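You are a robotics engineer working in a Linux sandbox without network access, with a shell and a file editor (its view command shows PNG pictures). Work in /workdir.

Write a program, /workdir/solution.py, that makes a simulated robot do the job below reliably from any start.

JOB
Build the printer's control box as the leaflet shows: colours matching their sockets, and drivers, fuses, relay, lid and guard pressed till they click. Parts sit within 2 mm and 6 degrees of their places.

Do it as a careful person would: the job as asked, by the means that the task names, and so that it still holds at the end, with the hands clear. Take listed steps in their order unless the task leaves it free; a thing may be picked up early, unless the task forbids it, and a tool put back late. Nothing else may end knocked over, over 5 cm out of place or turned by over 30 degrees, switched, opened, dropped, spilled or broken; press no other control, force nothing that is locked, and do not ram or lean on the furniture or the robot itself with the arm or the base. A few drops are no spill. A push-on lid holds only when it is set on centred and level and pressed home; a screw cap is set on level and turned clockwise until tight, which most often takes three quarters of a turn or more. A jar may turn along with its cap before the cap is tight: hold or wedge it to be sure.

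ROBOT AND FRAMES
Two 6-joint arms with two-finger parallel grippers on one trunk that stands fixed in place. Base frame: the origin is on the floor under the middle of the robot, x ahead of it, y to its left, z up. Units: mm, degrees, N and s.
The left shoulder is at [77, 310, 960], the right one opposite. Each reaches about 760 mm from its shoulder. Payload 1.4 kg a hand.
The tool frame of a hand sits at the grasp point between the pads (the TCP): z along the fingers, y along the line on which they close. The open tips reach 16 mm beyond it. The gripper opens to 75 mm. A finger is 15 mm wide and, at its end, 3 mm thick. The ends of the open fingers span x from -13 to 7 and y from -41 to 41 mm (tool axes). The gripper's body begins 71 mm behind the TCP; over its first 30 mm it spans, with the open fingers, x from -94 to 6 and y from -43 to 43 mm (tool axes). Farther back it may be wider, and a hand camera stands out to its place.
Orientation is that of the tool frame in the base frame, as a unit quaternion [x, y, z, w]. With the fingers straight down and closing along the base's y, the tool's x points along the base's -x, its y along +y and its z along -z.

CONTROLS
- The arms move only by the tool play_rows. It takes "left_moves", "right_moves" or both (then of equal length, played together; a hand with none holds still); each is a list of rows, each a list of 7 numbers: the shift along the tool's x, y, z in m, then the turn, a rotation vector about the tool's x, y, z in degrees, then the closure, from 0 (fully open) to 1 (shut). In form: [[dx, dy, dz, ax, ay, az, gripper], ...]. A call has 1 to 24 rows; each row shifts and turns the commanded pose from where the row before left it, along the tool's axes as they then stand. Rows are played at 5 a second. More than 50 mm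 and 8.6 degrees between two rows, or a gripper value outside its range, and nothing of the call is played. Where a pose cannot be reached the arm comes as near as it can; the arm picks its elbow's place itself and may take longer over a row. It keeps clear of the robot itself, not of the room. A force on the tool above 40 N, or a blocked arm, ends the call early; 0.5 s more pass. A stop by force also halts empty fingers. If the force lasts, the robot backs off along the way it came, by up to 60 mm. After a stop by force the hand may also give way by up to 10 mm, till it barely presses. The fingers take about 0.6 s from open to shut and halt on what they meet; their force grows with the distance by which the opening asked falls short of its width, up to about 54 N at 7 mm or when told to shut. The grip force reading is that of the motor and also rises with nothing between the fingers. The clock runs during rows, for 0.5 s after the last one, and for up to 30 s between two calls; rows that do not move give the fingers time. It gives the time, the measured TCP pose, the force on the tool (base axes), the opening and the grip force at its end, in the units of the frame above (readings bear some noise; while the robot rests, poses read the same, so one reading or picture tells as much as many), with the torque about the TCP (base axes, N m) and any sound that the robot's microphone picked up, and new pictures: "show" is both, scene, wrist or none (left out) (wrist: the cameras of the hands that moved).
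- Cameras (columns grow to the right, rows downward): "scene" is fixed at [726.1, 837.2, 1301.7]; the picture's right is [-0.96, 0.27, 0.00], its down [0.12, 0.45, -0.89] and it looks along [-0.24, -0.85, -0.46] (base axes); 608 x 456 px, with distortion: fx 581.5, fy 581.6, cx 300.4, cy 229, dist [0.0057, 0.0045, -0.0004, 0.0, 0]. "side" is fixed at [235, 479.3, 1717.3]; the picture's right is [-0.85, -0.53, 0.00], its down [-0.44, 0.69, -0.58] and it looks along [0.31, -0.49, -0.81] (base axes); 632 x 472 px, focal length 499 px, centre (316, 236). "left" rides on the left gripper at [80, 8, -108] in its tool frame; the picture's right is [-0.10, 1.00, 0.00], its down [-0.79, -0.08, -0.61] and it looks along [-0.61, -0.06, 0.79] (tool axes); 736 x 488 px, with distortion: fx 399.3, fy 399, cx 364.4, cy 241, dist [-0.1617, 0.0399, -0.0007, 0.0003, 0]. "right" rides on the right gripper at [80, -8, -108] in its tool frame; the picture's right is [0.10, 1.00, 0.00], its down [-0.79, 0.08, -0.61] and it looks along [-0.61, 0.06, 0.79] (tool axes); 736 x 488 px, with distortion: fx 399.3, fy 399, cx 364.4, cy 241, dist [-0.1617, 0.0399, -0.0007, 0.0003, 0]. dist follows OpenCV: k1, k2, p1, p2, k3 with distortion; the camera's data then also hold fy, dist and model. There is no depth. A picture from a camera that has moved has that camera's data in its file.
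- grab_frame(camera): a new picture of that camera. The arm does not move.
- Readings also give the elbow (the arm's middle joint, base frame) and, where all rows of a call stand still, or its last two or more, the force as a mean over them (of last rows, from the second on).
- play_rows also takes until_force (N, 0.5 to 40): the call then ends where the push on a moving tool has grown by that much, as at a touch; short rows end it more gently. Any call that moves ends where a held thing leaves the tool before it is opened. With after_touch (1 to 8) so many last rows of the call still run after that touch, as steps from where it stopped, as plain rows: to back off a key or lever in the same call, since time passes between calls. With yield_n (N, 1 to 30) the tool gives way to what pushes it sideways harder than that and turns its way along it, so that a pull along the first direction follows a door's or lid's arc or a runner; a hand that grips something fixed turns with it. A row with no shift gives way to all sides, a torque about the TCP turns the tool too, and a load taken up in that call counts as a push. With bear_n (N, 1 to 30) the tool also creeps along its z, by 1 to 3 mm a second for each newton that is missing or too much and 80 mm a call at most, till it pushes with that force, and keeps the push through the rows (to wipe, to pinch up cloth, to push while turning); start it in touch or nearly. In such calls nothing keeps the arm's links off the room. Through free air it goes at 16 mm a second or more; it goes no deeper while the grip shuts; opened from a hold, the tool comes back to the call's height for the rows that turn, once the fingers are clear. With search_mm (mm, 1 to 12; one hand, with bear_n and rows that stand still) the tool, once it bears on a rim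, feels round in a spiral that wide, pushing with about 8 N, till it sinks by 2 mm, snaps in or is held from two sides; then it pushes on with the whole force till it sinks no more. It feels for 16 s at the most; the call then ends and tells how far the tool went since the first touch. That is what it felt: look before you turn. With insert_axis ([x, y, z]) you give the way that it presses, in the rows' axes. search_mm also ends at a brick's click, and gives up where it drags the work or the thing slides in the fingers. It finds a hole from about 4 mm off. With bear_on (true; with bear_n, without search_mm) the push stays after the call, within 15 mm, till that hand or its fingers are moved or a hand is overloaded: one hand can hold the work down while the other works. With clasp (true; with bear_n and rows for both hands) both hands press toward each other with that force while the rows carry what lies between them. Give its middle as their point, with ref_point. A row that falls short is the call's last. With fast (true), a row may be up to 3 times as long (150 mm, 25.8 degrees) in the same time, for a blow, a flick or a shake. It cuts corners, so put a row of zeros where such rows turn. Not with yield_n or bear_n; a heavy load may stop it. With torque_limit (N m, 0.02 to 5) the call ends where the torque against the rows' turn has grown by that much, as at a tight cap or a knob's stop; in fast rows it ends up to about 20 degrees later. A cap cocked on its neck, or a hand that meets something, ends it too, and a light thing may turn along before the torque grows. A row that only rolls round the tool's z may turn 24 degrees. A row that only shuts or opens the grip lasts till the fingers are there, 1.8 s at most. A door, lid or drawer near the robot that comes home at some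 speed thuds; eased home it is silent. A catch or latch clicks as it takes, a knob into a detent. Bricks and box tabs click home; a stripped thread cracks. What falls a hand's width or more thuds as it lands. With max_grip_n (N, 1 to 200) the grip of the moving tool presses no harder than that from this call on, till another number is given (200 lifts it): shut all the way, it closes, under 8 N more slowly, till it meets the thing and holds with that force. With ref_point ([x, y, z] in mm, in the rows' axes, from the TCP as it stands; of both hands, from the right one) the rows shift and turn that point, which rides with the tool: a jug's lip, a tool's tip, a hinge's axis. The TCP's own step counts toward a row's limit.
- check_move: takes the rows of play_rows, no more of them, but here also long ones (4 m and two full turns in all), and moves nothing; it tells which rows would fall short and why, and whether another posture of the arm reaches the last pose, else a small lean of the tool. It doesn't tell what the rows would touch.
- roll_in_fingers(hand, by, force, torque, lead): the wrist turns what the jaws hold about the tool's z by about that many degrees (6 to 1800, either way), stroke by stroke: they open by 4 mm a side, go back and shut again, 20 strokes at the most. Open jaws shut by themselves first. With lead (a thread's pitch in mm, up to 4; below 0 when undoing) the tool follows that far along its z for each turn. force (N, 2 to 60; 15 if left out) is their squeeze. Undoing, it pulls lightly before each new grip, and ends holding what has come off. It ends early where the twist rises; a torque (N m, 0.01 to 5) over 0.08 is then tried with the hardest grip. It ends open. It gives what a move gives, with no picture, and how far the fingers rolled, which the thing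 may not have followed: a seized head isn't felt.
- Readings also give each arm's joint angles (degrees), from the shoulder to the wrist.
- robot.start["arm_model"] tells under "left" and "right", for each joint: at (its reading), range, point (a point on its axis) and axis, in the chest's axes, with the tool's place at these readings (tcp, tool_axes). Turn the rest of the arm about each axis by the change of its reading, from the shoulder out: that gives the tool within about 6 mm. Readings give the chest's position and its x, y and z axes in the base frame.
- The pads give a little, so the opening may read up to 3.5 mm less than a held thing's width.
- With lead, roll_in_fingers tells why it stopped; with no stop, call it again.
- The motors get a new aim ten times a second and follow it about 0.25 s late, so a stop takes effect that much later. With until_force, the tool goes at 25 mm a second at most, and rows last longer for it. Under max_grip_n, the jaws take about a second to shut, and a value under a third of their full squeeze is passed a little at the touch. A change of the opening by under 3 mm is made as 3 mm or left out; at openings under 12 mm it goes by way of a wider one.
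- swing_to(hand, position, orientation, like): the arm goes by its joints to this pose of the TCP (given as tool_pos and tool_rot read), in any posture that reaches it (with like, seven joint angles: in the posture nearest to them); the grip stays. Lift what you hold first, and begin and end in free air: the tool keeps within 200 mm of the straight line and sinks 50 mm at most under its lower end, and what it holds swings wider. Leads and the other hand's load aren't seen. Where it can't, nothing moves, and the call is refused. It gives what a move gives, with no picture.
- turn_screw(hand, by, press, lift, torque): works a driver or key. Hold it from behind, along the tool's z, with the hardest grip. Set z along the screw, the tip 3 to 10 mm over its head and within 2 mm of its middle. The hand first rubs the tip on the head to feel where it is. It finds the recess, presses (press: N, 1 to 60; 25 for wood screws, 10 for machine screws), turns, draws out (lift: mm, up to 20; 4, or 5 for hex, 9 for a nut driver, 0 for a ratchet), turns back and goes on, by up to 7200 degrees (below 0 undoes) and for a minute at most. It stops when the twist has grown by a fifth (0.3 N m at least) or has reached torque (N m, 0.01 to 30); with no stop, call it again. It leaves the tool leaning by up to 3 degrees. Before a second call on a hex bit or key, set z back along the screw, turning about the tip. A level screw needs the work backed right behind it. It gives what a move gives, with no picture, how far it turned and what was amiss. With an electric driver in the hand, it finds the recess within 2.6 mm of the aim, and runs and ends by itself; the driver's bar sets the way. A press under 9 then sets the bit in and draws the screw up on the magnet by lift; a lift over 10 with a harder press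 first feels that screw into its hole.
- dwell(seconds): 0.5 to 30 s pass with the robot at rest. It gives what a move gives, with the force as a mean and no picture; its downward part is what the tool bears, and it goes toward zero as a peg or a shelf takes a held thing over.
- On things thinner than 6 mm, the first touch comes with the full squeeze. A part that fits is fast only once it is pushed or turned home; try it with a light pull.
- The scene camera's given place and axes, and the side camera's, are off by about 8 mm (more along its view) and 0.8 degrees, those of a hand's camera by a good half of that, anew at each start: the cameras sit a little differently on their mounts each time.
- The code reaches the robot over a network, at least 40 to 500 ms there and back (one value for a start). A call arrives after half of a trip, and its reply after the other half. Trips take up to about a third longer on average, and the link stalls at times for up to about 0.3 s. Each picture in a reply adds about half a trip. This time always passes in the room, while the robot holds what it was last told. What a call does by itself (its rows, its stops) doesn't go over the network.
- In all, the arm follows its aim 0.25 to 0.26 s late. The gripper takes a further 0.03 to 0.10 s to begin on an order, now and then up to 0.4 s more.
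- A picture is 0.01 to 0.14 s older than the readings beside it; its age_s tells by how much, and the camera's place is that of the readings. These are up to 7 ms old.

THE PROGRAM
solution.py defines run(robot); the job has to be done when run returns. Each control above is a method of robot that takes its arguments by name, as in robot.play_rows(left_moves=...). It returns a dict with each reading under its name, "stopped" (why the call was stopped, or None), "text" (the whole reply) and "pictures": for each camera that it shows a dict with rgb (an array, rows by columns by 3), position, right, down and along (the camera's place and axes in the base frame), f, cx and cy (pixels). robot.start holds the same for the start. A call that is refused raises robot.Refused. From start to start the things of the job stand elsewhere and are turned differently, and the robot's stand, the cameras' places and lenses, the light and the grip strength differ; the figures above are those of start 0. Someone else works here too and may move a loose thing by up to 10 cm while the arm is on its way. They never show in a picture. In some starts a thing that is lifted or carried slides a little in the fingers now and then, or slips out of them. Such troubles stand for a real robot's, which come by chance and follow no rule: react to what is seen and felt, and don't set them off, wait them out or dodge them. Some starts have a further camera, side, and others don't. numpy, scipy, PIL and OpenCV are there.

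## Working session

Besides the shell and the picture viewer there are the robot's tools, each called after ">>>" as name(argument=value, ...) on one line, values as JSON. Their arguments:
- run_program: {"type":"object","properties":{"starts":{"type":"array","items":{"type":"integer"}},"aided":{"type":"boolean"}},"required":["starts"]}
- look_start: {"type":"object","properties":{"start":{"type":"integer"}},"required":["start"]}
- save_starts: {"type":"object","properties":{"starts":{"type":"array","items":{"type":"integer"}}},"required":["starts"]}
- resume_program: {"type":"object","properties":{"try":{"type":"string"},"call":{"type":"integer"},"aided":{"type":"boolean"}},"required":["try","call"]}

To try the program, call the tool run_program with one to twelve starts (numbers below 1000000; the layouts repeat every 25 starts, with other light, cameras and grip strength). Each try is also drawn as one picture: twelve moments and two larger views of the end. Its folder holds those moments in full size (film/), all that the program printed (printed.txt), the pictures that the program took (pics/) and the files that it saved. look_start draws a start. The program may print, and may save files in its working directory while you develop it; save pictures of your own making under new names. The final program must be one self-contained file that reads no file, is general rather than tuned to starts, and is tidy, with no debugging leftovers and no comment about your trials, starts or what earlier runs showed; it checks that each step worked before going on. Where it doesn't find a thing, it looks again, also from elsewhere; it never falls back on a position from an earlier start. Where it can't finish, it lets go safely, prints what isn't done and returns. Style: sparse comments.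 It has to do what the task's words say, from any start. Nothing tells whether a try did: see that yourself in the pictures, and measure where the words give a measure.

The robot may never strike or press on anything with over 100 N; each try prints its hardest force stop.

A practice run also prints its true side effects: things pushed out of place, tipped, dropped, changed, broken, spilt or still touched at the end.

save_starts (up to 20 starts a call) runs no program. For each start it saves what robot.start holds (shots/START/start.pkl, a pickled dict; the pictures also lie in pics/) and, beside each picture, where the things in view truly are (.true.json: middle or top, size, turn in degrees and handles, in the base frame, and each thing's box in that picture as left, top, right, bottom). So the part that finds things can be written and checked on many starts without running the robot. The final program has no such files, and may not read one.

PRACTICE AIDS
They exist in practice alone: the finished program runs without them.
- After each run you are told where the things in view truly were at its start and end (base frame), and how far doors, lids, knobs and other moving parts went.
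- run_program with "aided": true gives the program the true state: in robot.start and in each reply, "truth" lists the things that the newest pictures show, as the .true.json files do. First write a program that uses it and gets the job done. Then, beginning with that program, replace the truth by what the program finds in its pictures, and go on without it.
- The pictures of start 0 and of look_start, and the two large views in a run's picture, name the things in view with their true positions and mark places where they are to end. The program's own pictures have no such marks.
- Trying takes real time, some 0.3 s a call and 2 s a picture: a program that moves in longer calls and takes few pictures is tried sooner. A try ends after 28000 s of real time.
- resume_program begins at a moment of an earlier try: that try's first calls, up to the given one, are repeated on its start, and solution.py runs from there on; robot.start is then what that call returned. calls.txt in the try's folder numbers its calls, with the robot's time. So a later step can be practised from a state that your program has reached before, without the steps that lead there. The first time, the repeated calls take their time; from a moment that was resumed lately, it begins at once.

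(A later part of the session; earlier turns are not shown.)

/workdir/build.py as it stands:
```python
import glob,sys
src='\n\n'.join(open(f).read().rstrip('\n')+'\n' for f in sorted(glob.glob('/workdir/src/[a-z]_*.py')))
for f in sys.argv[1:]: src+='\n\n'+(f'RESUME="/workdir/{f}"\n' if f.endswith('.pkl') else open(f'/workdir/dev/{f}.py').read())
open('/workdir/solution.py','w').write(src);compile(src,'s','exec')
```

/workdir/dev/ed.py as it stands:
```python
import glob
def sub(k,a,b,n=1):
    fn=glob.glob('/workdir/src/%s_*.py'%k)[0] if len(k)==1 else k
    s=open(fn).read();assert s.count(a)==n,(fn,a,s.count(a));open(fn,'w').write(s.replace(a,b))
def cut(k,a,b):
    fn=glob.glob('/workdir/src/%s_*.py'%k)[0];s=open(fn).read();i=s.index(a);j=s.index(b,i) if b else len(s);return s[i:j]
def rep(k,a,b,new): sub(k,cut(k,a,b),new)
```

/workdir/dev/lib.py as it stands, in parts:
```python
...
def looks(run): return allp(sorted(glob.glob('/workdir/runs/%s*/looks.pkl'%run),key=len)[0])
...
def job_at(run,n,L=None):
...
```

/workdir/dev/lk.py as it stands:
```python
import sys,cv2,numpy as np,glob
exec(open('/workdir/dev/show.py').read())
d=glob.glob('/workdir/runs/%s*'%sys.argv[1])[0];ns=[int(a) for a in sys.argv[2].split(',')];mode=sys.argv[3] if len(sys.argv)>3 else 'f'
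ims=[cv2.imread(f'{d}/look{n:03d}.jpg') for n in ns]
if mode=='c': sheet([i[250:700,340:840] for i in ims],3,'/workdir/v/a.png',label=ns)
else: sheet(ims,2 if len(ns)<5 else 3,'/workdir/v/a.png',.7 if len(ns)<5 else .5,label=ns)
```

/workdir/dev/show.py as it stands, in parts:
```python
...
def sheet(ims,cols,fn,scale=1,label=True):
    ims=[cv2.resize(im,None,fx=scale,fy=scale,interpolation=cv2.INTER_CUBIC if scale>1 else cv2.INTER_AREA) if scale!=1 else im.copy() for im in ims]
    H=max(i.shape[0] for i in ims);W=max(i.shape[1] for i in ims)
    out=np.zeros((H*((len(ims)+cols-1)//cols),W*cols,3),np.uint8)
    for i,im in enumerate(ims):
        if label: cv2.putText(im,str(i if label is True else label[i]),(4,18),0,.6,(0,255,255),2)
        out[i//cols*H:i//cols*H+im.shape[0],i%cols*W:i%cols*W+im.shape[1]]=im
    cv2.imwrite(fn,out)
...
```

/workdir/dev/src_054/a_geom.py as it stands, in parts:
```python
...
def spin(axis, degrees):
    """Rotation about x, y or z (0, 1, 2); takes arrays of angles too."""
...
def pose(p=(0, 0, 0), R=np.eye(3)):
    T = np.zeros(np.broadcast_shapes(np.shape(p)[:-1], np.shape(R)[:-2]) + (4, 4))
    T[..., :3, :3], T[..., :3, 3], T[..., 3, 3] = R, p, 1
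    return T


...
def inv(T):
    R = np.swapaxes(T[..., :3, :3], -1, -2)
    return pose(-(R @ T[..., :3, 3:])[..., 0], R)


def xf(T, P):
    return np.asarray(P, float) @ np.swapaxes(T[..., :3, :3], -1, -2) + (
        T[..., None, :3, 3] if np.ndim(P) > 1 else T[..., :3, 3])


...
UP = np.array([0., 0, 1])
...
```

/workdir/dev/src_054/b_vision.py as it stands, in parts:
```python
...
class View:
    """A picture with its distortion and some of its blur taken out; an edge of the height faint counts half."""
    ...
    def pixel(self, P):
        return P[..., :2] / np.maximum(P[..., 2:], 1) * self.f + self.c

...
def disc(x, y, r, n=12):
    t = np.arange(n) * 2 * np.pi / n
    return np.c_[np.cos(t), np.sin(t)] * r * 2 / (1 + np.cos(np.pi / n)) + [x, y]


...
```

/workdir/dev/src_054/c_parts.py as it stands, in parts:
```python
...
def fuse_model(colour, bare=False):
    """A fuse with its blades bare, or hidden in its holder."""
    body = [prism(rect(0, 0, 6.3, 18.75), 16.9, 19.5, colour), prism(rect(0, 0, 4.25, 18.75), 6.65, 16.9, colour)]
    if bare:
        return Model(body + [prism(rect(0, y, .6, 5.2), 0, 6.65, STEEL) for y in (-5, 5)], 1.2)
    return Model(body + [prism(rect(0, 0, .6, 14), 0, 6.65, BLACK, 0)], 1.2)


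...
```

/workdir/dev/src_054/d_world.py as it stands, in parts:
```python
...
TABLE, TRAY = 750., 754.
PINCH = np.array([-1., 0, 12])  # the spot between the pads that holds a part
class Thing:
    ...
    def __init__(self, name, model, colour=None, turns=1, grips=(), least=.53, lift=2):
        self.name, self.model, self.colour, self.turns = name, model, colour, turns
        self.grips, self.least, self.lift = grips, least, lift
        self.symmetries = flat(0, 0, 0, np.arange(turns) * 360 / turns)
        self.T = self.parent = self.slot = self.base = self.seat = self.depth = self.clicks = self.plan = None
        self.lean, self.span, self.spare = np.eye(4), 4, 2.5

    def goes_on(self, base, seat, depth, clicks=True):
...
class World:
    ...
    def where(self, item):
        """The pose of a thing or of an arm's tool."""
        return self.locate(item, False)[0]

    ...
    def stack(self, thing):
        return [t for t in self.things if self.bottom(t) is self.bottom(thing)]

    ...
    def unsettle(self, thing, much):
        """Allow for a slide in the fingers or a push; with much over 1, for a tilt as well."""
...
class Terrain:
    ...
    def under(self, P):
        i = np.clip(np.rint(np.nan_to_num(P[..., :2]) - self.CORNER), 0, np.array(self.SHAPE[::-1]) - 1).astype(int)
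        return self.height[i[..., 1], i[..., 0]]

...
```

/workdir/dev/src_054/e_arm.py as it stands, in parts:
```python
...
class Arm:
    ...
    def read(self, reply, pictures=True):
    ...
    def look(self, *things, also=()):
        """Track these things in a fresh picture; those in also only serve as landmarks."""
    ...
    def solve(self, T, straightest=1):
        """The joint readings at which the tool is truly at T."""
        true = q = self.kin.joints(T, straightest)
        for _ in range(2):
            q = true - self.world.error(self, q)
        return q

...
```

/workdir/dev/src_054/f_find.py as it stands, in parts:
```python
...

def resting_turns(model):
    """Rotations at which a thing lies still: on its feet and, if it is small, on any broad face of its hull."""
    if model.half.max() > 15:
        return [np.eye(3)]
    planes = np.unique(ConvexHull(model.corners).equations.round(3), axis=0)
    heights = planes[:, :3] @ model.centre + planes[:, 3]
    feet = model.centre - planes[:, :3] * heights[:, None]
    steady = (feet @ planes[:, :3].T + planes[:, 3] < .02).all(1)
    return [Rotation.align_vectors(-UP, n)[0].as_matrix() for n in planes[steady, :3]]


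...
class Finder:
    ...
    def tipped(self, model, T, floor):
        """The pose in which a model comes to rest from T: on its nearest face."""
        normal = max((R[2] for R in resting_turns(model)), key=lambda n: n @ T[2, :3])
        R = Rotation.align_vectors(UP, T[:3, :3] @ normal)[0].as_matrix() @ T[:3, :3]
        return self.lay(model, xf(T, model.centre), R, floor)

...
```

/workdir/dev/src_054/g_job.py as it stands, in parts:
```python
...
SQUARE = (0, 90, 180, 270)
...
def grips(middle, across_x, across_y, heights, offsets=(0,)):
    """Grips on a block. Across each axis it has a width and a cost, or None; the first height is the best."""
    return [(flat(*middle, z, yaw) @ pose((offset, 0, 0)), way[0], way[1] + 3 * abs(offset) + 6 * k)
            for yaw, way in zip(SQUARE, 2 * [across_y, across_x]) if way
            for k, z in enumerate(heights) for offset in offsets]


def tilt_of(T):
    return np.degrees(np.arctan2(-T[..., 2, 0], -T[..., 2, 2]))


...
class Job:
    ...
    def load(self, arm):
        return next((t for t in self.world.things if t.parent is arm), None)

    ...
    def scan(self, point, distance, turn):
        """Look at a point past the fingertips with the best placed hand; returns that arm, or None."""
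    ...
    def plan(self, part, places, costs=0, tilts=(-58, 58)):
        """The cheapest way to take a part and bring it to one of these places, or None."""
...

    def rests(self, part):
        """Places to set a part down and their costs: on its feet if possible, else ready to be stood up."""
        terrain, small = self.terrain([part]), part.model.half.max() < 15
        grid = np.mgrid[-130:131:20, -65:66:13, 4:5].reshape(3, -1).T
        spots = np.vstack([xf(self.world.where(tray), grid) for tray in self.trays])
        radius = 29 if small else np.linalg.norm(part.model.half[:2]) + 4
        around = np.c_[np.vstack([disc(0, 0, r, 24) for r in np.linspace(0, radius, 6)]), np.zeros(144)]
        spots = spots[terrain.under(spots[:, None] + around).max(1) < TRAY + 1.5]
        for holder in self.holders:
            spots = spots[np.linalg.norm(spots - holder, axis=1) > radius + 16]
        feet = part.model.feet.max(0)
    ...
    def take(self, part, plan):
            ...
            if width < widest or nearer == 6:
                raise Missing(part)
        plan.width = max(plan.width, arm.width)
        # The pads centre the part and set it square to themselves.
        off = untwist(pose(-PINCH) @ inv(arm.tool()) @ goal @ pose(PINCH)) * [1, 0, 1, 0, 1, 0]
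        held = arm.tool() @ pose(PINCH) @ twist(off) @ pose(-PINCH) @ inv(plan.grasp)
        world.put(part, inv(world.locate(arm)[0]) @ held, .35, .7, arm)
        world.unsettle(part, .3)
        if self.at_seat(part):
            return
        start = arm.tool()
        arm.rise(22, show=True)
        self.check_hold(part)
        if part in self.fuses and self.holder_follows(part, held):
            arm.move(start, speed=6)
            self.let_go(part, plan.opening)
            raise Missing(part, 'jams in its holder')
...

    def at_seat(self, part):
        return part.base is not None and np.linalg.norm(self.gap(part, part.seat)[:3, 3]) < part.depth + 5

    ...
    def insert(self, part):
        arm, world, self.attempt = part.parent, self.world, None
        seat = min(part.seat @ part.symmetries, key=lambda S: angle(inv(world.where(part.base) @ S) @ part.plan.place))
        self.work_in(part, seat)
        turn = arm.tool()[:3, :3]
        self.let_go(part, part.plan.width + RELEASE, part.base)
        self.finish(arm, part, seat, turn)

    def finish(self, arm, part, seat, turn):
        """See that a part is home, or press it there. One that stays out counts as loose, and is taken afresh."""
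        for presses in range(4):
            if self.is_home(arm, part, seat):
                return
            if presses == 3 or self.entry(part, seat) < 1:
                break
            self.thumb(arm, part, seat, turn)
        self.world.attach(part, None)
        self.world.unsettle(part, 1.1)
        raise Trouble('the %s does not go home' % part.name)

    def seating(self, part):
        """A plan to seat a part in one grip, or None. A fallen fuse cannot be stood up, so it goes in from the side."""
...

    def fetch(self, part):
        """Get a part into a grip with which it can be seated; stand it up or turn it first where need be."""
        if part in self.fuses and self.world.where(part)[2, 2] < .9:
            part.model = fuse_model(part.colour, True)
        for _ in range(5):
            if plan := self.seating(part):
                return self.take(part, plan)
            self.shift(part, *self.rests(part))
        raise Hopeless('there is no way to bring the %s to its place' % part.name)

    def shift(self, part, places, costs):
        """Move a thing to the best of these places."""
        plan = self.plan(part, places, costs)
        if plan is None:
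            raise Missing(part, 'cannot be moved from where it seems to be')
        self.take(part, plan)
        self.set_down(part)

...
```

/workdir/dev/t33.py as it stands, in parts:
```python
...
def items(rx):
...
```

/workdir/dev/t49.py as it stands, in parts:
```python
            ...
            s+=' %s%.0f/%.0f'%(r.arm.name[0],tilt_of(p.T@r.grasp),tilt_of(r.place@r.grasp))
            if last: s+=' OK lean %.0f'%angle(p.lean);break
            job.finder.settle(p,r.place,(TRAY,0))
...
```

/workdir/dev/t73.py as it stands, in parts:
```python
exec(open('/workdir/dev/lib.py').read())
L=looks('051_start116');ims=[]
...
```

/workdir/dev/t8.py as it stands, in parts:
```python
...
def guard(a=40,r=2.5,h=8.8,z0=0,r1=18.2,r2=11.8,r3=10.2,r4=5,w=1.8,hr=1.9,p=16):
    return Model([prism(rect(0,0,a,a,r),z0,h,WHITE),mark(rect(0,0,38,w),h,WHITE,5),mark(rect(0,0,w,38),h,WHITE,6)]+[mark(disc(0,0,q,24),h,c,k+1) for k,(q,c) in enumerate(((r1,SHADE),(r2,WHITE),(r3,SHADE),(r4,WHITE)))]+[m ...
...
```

```bash
cd /workdir && cat dev/core.py | head -20; cat > dev/t80.py <<'EOF'
exec(open('/workdir/dev/lib.py').read())
import glob,time
def over(j,part,leans):
    terrain=j.terrain([part])
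    grid = np.mgrid[-130:131:20, -65:66:13, 4:5].reshape(3, -1).T
    spots = np.vstack([xf(j.world.where(tray), grid) for tray in j.trays])
    around = np.c_[np.vstack([disc(0, 0, r, 24) for r in np.linspace(0, 50, 6)]), np.zeros(144)]
    spots = spots[terrain.under(spots[:, None] + around).max(1) < TRAY + 1.5]
    turns=[(spin(0,l),3*(140-l)) for l in leans]
    R = (spin(2, np.arange(0, 360, 15))[:, None] @ [R for R, _ in turns]).reshape(-1, 3, 3)
    cost = np.tile([cost for _, cost in turns], 24)
    origins = -R @ part.model.centre - np.outer(((part.model.corners - part.model.centre) @ R[:, 2].T).min(0), UP)
    places,costs=[],[]
    for arm, reach in itertools.product(j.arms, (320, 420)):
        out, chosen = (spots - arm.kin.base)[:, :2], []
        far = np.linalg.norm(out, axis=1)
        for k in np.argsort(np.abs(far - reach) + np.abs(out[:, 1]) / 5):
            if len(chosen) < 4 and all(np.linalg.norm(spots[k] - spots[i]) > 40 for i in chosen):
                chosen.append(k);places.append(pose(spots[k] + origins, R));costs.append(cost)
    places=np.concatenate(places);costs=np.concatenate(costs)
    return (places[:,None]@part.symmetries).reshape(-1,4,4),np.repeat(costs,4)
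for d in sorted(glob.glob('runs/047*')+glob.glob('runs/046*'))[:]:
    run=d[5:];L=looks(run);j,a,v=job_at(run,len(L)-1,L)
    import pickle
    st=sorted(glob.glob(d+'/state_*guard.pkl'))
    if not st: continue
    class U(pickle.Unpickler):
        def persistent_load(s,p): return None
        def find_class(s,m,n): return globals()[n] if m.startswith('<') else super().find_class(m,n)
    old=U(open(st[0],'rb')).load()
    for t,o in zip(j.trays,old.trays): t.T=o.T
    g=j.guard;g.grips=grips((0,0),(40,0),(40,0),[7],(0,10,-10))
    for name,T in (('box',j.world.where(g)),('tray',old.guard.T)):
        g.T,g.parent=T,None
        t=time.time();p=j.plan(g,*over(j,g,range(80,141,5)))
        if p is None: print(run,name,None);continue
        A=T@p.grasp;B=p.place@p.grasp
        print(run,name,p.arm.name,'lean %.0f'%np.degrees(np.arccos(p.place[2,2])),'tilts %.0f %.0f'%(tilt_of(A),tilt_of(B)),p.arm.solve(A).round(),p.arm.solve(B).round(),xf(p.grasp,PINCH).round(),'%.1f'%(time.time()-t))
EOF
python dev/t80.py
```

```text
import glob,pickle,sys,time,json
for _f in sorted(glob.glob('/workdir/src/[a-z]_*.py')): exec(compile(open(_f).read(),_f,'exec'))
np.set_printoptions(precision=2,suppress=True,linewidth=170)
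exec(open('/workdir/dev/show.py').read())
046_start45 box left lean 95 tilts 57 -38 [ 23.  20. 132.  -5.  40. -51.] [ 35.  49.  98.  52. 122. -48.] [0. 0. 7.] 1.0
046_start45 tray right lean 85 tilts 48 -37 [ 18.  35. 122. -12. 124.  37.] [ 23.  42. 112.  23. 126. -97.] [-0. -0. 10.] 0.3
046_start46 box left lean 110 tilts -54 56 [19. 50. 92. 43. 37. 79.] [ 35.  32. 123.  24. 146.  94.] [0. 0. 7.] 1.3
046_start46 tray right lean 90 tilts 51 -39 [ -7.  29. 144. -39. 102.  14.] [ 37.  63.  70.  69. 124. -58.] [-0.  0. 10.] 0.5
046_start47 box left lean 100 tilts 60 -40 [ 48.  29. 125. -25. 130.  26.] [ 27.  63.  71.  65. 126. -59.] [0. 0. 7.] 0.8
046_start47 tray right lean 85 tilts 48 -37 [  6.  43. 106.  -6. 122.  31.] [ 25.  46. 103.  29. 128. -97.] [-0.  0. 10.] 0.3
046_start48 box right lean 110 tilts -54 56 [ 15.  36. 124.   0.  40. 107.] [ 23.  29. 130.   2. 148.  69.] [0. 0. 7.] 1.1
046_start48 tray right lean 90 tilts 51 -39 [-21.  35. 128. -34.  72. -21.] [ 26.  57.  81.  55. 128. -65.] [-0. -0. 10.] 0.5
046_start49 box left lean 100 tilts 59 -40 [ 19.  33. 113.   6.  36. -54.] [ 30.  52.  93.  50. 127. -71.] [0. 0. 7.] 0.9
046_start49 tray right lean 85 tilts 48 -37 [ 18.  45.  98.  48. 138. 103.] [ 21.  61.  73.  61. 125. -67.] [-0. -0. 10.] 0.7
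046_start50 box right lean 110 tilts -54 56 [ 14.  48. 100.  14.  37. 110.] [  1.  31. 145. -50.  90.  -1.] [0. 0. 7.] 0.9
046_start50 tray right lean 85 tilts 48 -37 [-12.  46. 100.   3.  50. -48.] [  9.  57.  80.  50. 126. -80.] [-0.  0. 10.] 0.4
046_start51 box right lean 110 tilts -54 56 [25. 66. 61. 56. 34. 82.] [ 33.  31. 135. -34. 127.  30.] [0. 0. 7.] 1.2
046_start51 tray right lean 85 tilts 48 -37 [-14.  29. 140. -39.  96.   5.] [  21.   41.  112.   17.  125. -102.] [-0.  0. 10.] 0.5
046_start52 box left lean 110 tilts -54 56 [ 14.  46. 104.  12.  39. 112.] [ 47.  62.  73. -11.  80.  -9.] [0. 0. 7.] 0.9
046_start52 tray right lean 90 tilts 54 -36 [-16.  31. 140. -46.  68. -16.] [ 34.  48.  97.  34. 124. -87.] [-0. -0. 10.] 0.6
046_start53 box left lean 110 tilts -54 56 [ 17.  40. 115.  15.  39. 106.] [ -6.  31. 143. -48.  87.  -4.] [0. 0. 7.] 1.1
046_start53 tray right lean 85 tilts 48 -37 [ -3.  30. 135. -31.  76. -15.] [ 27.  60.  74.  64. 125. -59.] [-0.  0. 10.] 0.6
046_start54 box right lean 100 tilts 59 -40 [ 52.  36. 111. -15. 135.  36.] [  37.   42.  114.   14.  131. -100.] [0. 0. 7.] 0.8
046_start54 tray right lean 90 tilts 51 -39 [ -3.  37. 125. -35.  88.  -1.] [ 36.  59.  78.  57. 128. -63.] [-0. -0. 10.] 0.6
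046_start55 box left lean 110 tilts -54 56 [ 16.  35. 124.   8.  35. 104.] [ 37.  62.  67.  19.  38. -53.] [0. 0. 7.] 1.3
046_start55 tray right lean 85 tilts 48 -37 [ 11.  36. 115.  17. 137.  73.] [ 40.  40. 114.  23. 127. -95.] [-0. -0. 10.] 0.5
046_start56 box right lean 95 tilts 60 -35 [ 27.  16. 142. -18.  37. -44.] [-21.  45. 104.  43.  56.  65.] [0. 0. 7.] 1.2
046_start56 tray right lean 85 tilts -30 55 [-21.  52.  90.  61.  73.  30.] [ 49.  66.  61.   3.  54. -26.] [-0.  0.  8.] 0.5
047_start57 box left lean 110 tilts -54 56 [ 18.  54.  86.  25.  35. 106.] [  5.  32. 135. -37.  56. -26.] [0. 0. 7.] 0.8
047_start57 tray right lean 85 tilts 48 -37 [ -6.  42. 109. -16. 113.  23.] [-20.  60.  74.  60.  56.  66.] [-0.  0. 10.] 0.4
047_start58 box right lean 100 tilts 59 -40 [ 50.  35. 113. -18. 130.  30.] [  34.   42.  114.   12.  129. -105.] [0. 0. 7.] 0.8
047_start58 tray right lean 85 tilts 48 -37 [ -5.  35. 121. -13. 125.  39.] [ 14.  46. 102.  29. 127. -91.] [-0.  0. 10.] 0.4
047_start59 box left lean 95 tilts 60 -35 [ 22.  32. 116.  -1.  38. -50.] [-12.  48.  98.  42.  57.  76.] [ 0. -0.  7.] 0.9
047_start59 tray right lean 85 tilts -30 55 [  6.  52.  89.  54. 116. -55.] [ 21.  25. 141. -19. 139.  49.] [-0.  0.  8.] 0.4
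047_start60 box right lean 100 tilts 60 -40 [ 56.  23. 132. -22. 136.  35.] [  37.   33.  133.    3.  130. -104.] [ 0. -0.  7.] 0.9
047_start60 tray right lean 90 tilts 51 -39 [  2.  34. 128. -31. 115.  20.] [  37.   33.  133.    4.  129. -103.] [-0.  0. 10.] 0.5
```

```bash
cd /workdir && cat > /tmp/e2.py <<'EOF'
exec(open('/workdir/dev/ed.py').read())
sub('f', '''    """Rotations at which a thing lies still: on its feet and, if it is small, on any broad face of its hull."""
    if model.half.max() > 15:
''', '''    """Rotations at which a thing lies still: on its feet and, up to a size, on any broad face of its hull."""
    if model.half.max() > size:
''')
sub('f', 'def resting_turns(model):', 'def resting_turns(model, size=15):')
sub('f', 'for R in resting_turns(model)), key', 'for R in resting_turns(model, 25)), key')
sub('d', "        self.lean, self.span, self.spare = np.eye(4), 4, 2.5\n", "        self.lean, self.span, self.spare, self.face_down = np.eye(4), 4, 2.5, False\n")
sub('g', '''    def rests(self, part):
        """Places to set a part down and their costs: on its feet if possible, else ready to be stood up."""
''', '''    def rests(self, part, leans=()):
        """Places to set a part down and their costs: at these leans, or on its feet, or ready to be stood up."""
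''')
sub('g', '''        R = (spin(2, np.arange(0, 360, 15))''', '''        if leans:
            turns = [(spin(0, lean) @ spin(2, yaw), 2 * abs(lean - leans[0])) for lean in leans for yaw in SQUARE]
        R = (spin(2, np.arange(0, 360, 15))''')
sub('g', '''    def at_seat(self, part):
        return part.base is not None and np''', '''    def in_socket(self, part):
        return part.base is self.board and np''')
sub('g', 'self.at_seat(', 'self.in_socket(', 2)
sub('g', '''        self.world.unsettle(part, 1.1)
''', '''        self.world.unsettle(part, 1.1)
        # The guard's faces look alike, but it clicks only the right way up.
        part.face_down = part is self.guard and presses == 3
''')
sub('g', '''    def fetch(self, part):''', '''    def turn_over(self, part):
        """Stand a flat part on its edge, take it afresh and lay it on its other face."""
        part.face_down = False
        for leans in ((90, 85, 95), (160, 145, 130)):
            self.shift(part, *self.rests(part, leans))
        part.T = part.T @ pose(2 * part.model.centre, spin(0, 180))

    def fetch(self, part):''')
sub('g', '''            part.model = fuse_model(part.colour, True)
''', '''            part.model = fuse_model(part.colour, True)
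        if part.face_down:
            self.turn_over(part)
''')
EOF
python /tmp/e2.py && cat > dev/flip.py <<'EOF'
def before(job):
    print([t.name for t in job.todo])
    part=job.todo[0]
    for a in job.arms: a.read(job.robot.start,False)
    job.turn_over(part)
    for turn in (0,40,-40):
        arm=job.scan(part.T[:3,3],200,turn)
        if arm: print(arm.look(part))
EOF
python build.py show hooks runs/047_start57/state_341_fan.pkl flip; ls runs/047_start57 | grep state_; grep -n "^341 \|^367 " runs/047_start57/calls.txt
```

```text
state_002_board.pkl
state_088_driver1.pkl
state_110_driver2.pkl
state_139_driver3.pkl
state_162_driver4.pkl
state_190_redfuse.pkl
state_215_yellowfuse.pkl
state_242_relay.pkl
state_309_lid.pkl
state_341_fan.pkl
state_367_guard.pkl
341:341 861.2 s play_rows
367:367 916.9 s play_rows
```

>>> resume_program(try="047_start57", call=341)

```text
start 57: the program ran to its end; ended at 1092 s after 99 calls; force stops 0; side effects: none; picture: runs/056_start57/film.png
truly, at the start (base frame, mm): controller case middle [540.0, -40.0, 761.0], turned -167.0 degrees; main board middle [520.0, 143.0, 765.0], turned -97.0 degrees; case fan middle [481.0, -388.0, 759.0], turned 156.0 degrees; stepper driver middle [501.0, 286.0, 765.0], turned -97.0 degrees; stepper driver middle [497.0, 244.0, 765.0], turned -97.0 degrees; stepper driver middle [566.0, 279.0, 765.0], turned -97.0 degrees; stepper driver middle [561.0, 237.0, 765.0], turned -97.0 degrees; blade fuse middle [507.0, 333.0, 764.0], turned -97.0 degrees; blade fuse middle [572.0, 326.0, 764.0], turned -97.0 degrees; relay middle [470.0, -458.0, 762.0], turned 143.0 degrees; case lid middle [527.0, -242.0, 781.0], turned -93.0 degrees; fan guard middle [560.0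, -405.0, 758.0], turned 143.0 degrees; lid tray middle [519.0, -320.0, 754.0], turned -93.0 degrees; board tray middle [524.0, 221.0, 755.0], turned -97.0 degrees; battery cell middle [660.0, 440.0, 759.0], turned 0.0 degrees
truly, at the end (base frame, mm): controller case middle [468.0, -13.0, 761.0], turned -98.0 degrees; main board middle [468.0, -13.0, 772.0], turned -98.0 degrees; case fan middle [468.0, -13.0, 811.0], turned 82.0 degrees; stepper driver middle [493.0, 20.0, 776.0], turned -98.0 degrees; stepper driver middle [490.0, -4.0, 776.0], turned -97.0 degrees; stepper driver middle [484.0, -52.0, 776.0], turned -98.0 degrees; stepper driver middle [487.0, -28.0, 776.0], turned -98.0 degrees; blade fuse middle [453.0, 27.0, 774.0], turned -98.0 degrees; blade fuse middle [451.0, 9.0, 774.0], turned -98.0 degrees; relay middle [444.0, -42.0, 776.0], turned -97.0 degrees; case lid middle [468.0, -13.0, 795.0], turned -98.0 degrees; fan guard middle [468.0, -13.0, 821.0], turned 172.0 degrees; lid tray middle [519.0, -320.0, 754.0], turned -93.0 degrees; board tray middle [523.0, 221.0, 755.0], turned -96.0 degrees; red lead middle [533.0, -570.0, 752.0]; green lead middle [533.0, -638.0, 752.0]
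truly, parts that move: test fan turns from 0 (shut) to 360 (open) degrees: 0 at the start, 0 to 0 on the way, 0 at the end
['fan', 'guard']
[True]
[True]
[True]
The control box is built.
t 1092.2
```

```bash
cd /workdir && cat runs/056_start57/log.txt | cut -c1-200 | head -70; rm -f v/a.png; python dev/lk.py 056 2,3,4,5,6,8,9,10,11,12,13,14,15,16,17 c
```

```text
 861.2 PLAN fan right w 40 tilt 48 -37 [ -8.  31. 134. -33. 103.  13.] [ 11.  45. 105.  26. 127. -93.] to [ 477. -375.  774.] yaw -165 up 0.09 cpu 0.1
 868.0   look000 r fan 0.74,s1 n85
 871.2   look001 r fan 0.71,s1 n151
 874.3   look002 r guard NO 0.54,s2 n141; fan 0.68,s3 n116
 880.1   creep True 3
 885.5   look003 r fan 0.61,s0 n93
 885.5  took fan 39.2 [-0.06 -0.15  0.09 -0.31  0.16  0.19]
 894.2   look004 r fan 0.73,s0 n93
 897.9   creep True 0
 899.8   sink  [-1.81 -0.55  2.29]
 906.0   look005 r fan 0.70,s0 n55
 906.0  set fan [ 1.19 -0.02  1.13  5.01 -0.03 -0.  ]
 906.0 PLAN fan right w 40 tilt -24 46 [-21.  64.  59.  71.  71.  53.] [ 15.  39. 110.  16. 134.  70.] to [ 480. -291.  770.] yaw -150 up -0.94 cpu 0.1
 915.6   look006 r fan 0.62,s3 n55
 918.8   look007 r fan 0.75,s2 n92
 921.8   look008 r fan 0.67,s3 n96
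 929.1   creep True 4
 934.4   look009 r fan 0.70,s1 n86
 934.4  took fan 39.6 [-0.01  0.64 -0.69 -0.1   0.27  0.14]
 941.0   look010 r fan 0.67,s0 n86
 944.6   creep True 0
 946.5   sink  [-1.63  0.    3.11]
 952.7   look011 r fan 0.81,s2 n92
 952.7  set fan [ 3.48 -0.81  6.17 20.06  0.01  0.33]
 958.1   look012 r 
 959.4   look013 r fan 0.75,s0 n201
 963.7   look014 r 
 964.9   look015 r fan 0.79,s0 n189
 970.3   look016 r 
 971.4   look017 r fan 0.71,s0 n179
 971.4 PLAN fan right w 40 tilt 12 12 [  2.  42.  95.  32.  85. -26.] [35. 57. 54. 59. 98. 43.] to [467. -14. 805.] yaw 172 up 1.00 cpu 0.0
 976.5   look018 r fan 0.75,s0 n186
 979.7   look019 r fan 0.79,s1 n180
 983.0   look020 r fan 0.73,s2 n173
 990.0   creep True 4
 995.1   look021 r fan 0.74,s1 n147
 995.1  took fan 39.6 [-0.94 -0.01  0.56  0.11 -0.1  -0.12]
1000.2   look022 r fan 0.72,s1 n147
1000.2       + lid 0.73,s1 n217
1003.1   look023 r fan 0.66,s0 n148
1003.1       + lid 0.67,s1 n217
1011.9   creep True 5
1012.7   look024 r fan 0.64,s0 n148
1012.7       + lid 0.67,s0 n225
1012.7  lined fan [0. 0.] [-0.96 -1.13 21.56 -0.25 -0.32 -0.07]
1014.8   sink [ 0.33  0.48 14.24] [-1.29 -1.22  0.91]
1016.5   press 1.5 10.84 [0.47 0.66] [0.18 0.41 1.18]
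1018.1   press 2.5 0.87 [0.68 0.98] [-2.02 -1.07  1.35]
1024.3   look025 r lid 0.74,s1 n254; fan 0.83,s1 n169
1024.3 HOME fan [ 0.27 -0.04  0.43 -0.07  0.01 -0.48]
1024.3 PLAN guard right w 40 tilt 15 15 [-11.  59.  61.  45.  97.  26.] [ 36.  53.  58.  57. 100.  44.] to [467. -14. 815.] yaw 82 up 1.00 cpu 0.0
1031.2   look026 r guard 0.95,s2 n320
1034.5   look027 r guard 0.90,s1 n305
1037.5   look028 r guard 0.80,s1 n291
1040.4   creep True 1
1045.1   look029 r guard 0.75,s0 n271
1045.1  took guard 39.2 [-0.02 -0.17 -0.08  0.07 -0.09  0.16]
1051.8   look030 r guard 0.78,s0 n270
1051.8       + lid 0.74,s1 n161
1055.0   look031 r guard 0.78,s0 n270
1055.0       + lid 0.68,s2 n185
1072.5   creep True 10
1073.3   look032 r guard 0.78,s0 n270
1073.3       + lid 0.68,s1 n170
1073.3  lined guard [0. 0.] [ 1.12 -1.55 11.44  0.28 -0.59  0.22]
1075.4   sink [-0.21 -0.42  5.61] [-0.74 -0.78  1.19]
1077.1   press 3 5.07 [-0.22 -0.09] [-1.6  -1.28  4.41]
1078.8    >> ['heard: snap']
1078.8   press 7 0.16 [-0.55  0.96] [-0.61  0.53  7.87]
1085.0   look033 r lid 0.69,s0 n195; guard 0.87,s4 n310
```

View /workdir/v/a.png

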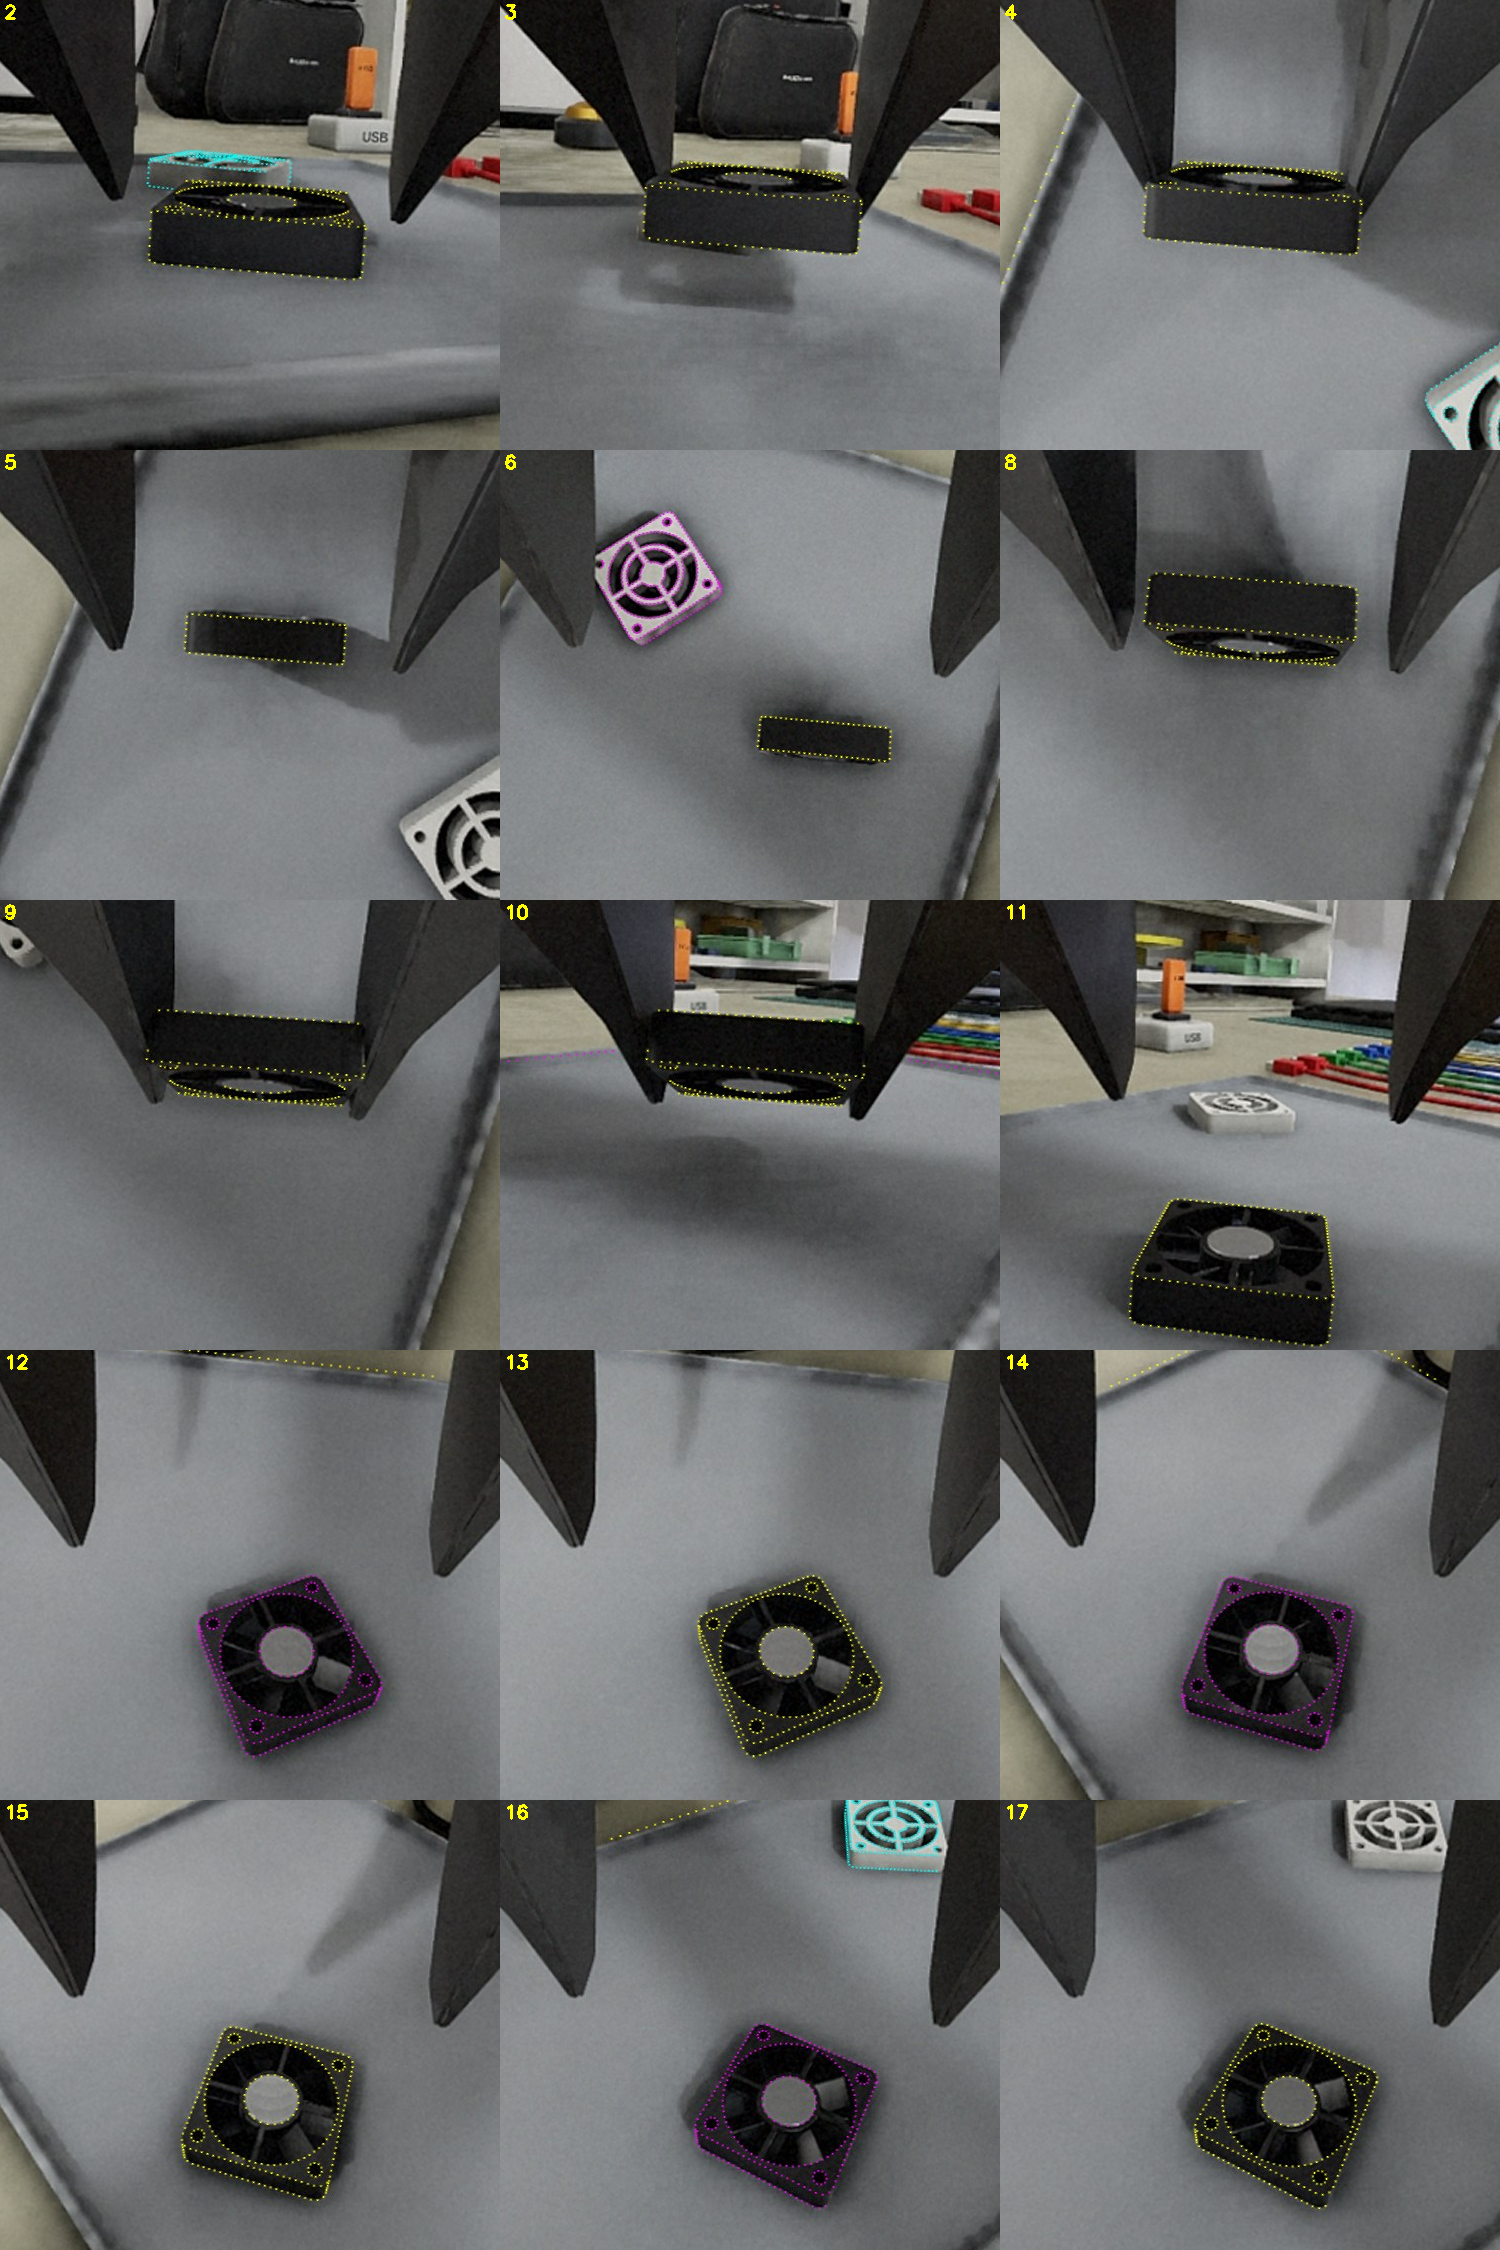

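```bash
cd /workdir && rm -f v/a.png; cat > dev/t81.py <<'EOF'
exec(open('/workdir/dev/lib.py').read())
ims=[];lab=[]
def top(run,ns):
    L=looks(run)
    for n in ns:
        l=L[n];v=View(l['pic']);T=inv(l['cam'])@l['things']['fan'][0]
        g=np.stack(np.meshgrid(np.linspace(-23,23,330),np.linspace(23,-23,330)),-1)
        uv=np.float32(v.pixel(xf(T,np.insert(g,2,10,2))))
        im=cv2.remap(v.image,uv[...,0],uv[...,1],cv2.INTER_CUBIC)
        ims.append(np.uint8(255*(im.clip(0,255)/255)**.5)[...,::-1].copy());lab.append('%s:%d'%(run[:3],n))
L=looks('047_start57');ns=[i for i,l in enumerate(L) if l['call']>341 and l['call']<368];print(ns)
top('047_start57',ns[:4]+ns[-1:]);top('056_start57',[13,15,18,19,25])
top('047_start57',ns[4:7]);top('056_start57',[20,21,22,23])
sheet(ims,5,'v/a.png',1,lab)
EOF
python dev/t81.py
```

```text
[111, 112, 113, 114, 115, 116, 117, 118, 119]
```

View /workdir/v/a.png

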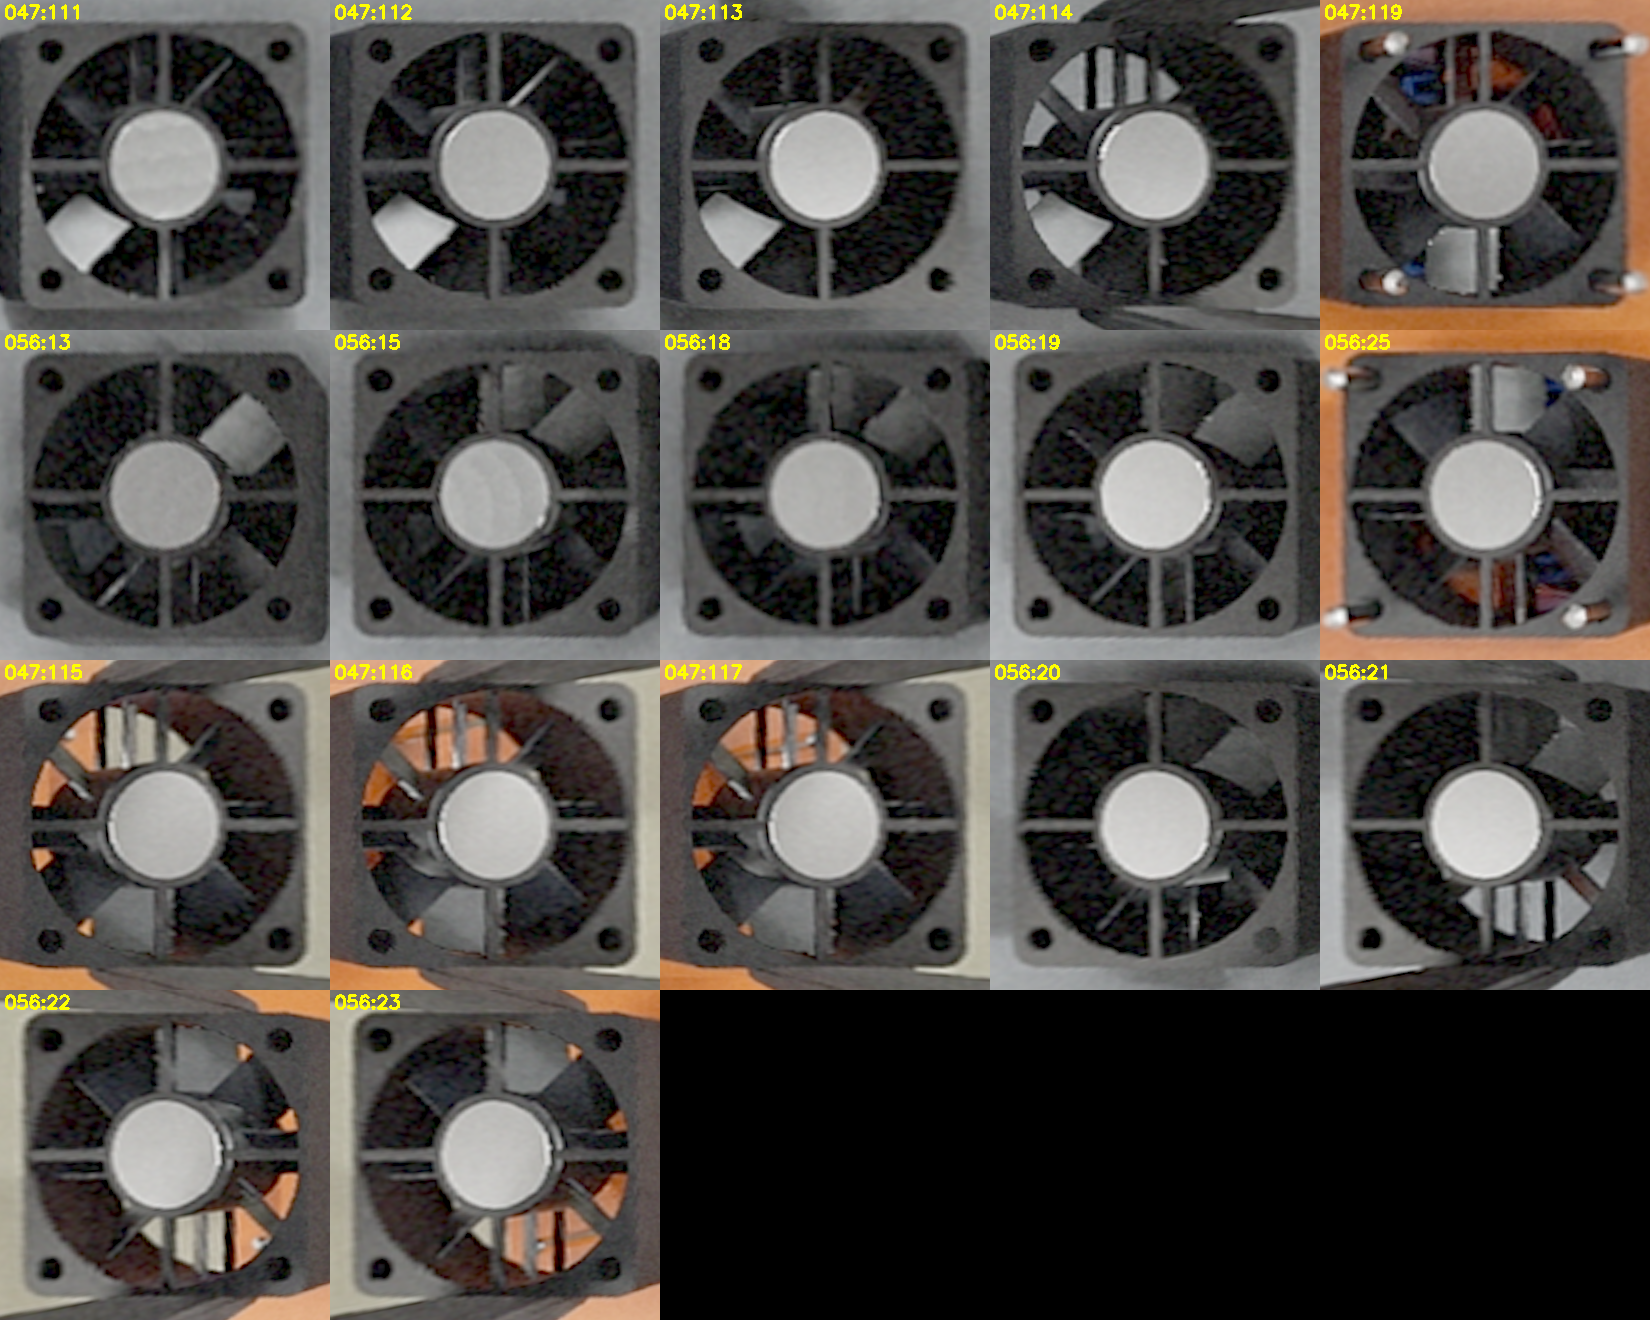

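```bash
cd /workdir && python - <<'EOF'
import json,glob,collections
c=collections.Counter()
for d in sorted(glob.glob('shots/*')):
    seen={}
    for f in glob.glob(d+'/pics/*.true.json'):
        J=json.load(open(f))
        for t in (J if isinstance(J,list) else J.get('things',J.get('truth',[]))):
            if isinstance(t,dict) and t.get('name') in('fan guard','case fan','case lid','main board'): seen[t['name']]=t.get('tilt')
    for k,v in seen.items(): c[k,v]+=1
print(c)
EOF
sed -i '/for turn in/,$d' dev/flip.py; cat dev/flip.py; python build.py show hooks runs/047_start57/state_367_guard.pkl flip
```

```text
Counter({('main board', 0): 29, ('case fan', 0): 29, ('case lid', 0): 29, ('fan guard', 0): 29})
def before(job):
    print([t.name for t in job.todo])
    part=job.todo[0]
    for a in job.arms: a.read(job.robot.start,False)
    job.turn_over(part)
```

>>> resume_program(try="047_start57", call=367)

```text
start 57: the program ran to its end; ended at 1526 s after 234 calls; force stops 0; side effects: none; picture: runs/057_start57/film.png
truly, at the start (base frame, mm): controller case middle [540.0, -40.0, 761.0], turned -167.0 degrees; main board middle [520.0, 143.0, 765.0], turned -97.0 degrees; case fan middle [481.0, -388.0, 759.0], turned 156.0 degrees; stepper driver middle [501.0, 286.0, 765.0], turned -97.0 degrees; stepper driver middle [497.0, 244.0, 765.0], turned -97.0 degrees; stepper driver middle [566.0, 279.0, 765.0], turned -97.0 degrees; stepper driver middle [561.0, 237.0, 765.0], turned -97.0 degrees; blade fuse middle [507.0, 333.0, 764.0], turned -97.0 degrees; blade fuse middle [572.0, 326.0, 764.0], turned -97.0 degrees; relay middle [470.0, -458.0, 762.0], turned 143.0 degrees; case lid middle [527.0, -242.0, 781.0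], turned -93.0 degrees; fan guard middle [560.0, -405.0, 758.0], turned 143.0 degrees; lid tray middle [519.0, -320.0, 754.0], turned -93.0 degrees; board tray middle [524.0, 221.0, 755.0], turned -97.0 degrees; battery cell middle [660.0, 440.0, 759.0], turned 0.0 degrees
truly, at the end (base frame, mm): controller case middle [468.0, -12.0, 761.0], turned -98.0 degrees; case fan middle [464.0, 189.0, 768.0], turned 178.0 degrees; case lid middle [468.0, -12.0, 795.0], turned -98.0 degrees; fan guard middle [464.0, 201.0, 758.0], turned -90.0 degrees; lid tray middle [519.0, -320.0, 754.0], turned -93.0 degrees; board tray middle [523.0, 221.0, 755.0], turned -96.0 degrees; red lead middle [533.0, -570.0, 752.0]; green lead middle [533.0, -638.0, 752.0]; red plug middle [624.0, -553.0, 755.0], turned 1.0 degrees; battery cell middle [660.0, 440.0, 759.0], turned 0.0 degrees; red plug middle [624.0, -587.0, 755.0], turned 15.0 degrees
truly, parts that move: brass insert slides from 0 (shut) to 3 (open) mm: 0 at the start, 0 to 0 on the way, 0 at the end; fume extractor power switch turns from -7 (shut) to 7 (open) degrees: -7 at the start, -7 to -7 on the way, -7 at the end; test fan turns from 0 (shut) to 360 (open) degrees: 0 at the start, 0 to 0 on the way, 0 at the end; bench power supply output button slides from 0 (shut) to 3 (open) mm: -0 at the start, -0 to -0 on the way, -0 at the end; insert press knob slides from 0 (shut) to 75 (open) mm: -0 at the start, -0 to -0 on the way, -0 at the end; bench power supply volts dial turns from 0 (shut) to 180 (open) degrees: 0 at the start, 0 to 0 on the way, 0 at the end
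['guard']
Again with the guard: the guard does not go home.
Again with the guard: the guard is not where it was.
Stopped: not found: guard.
Not done: guard
t 1526.2
```

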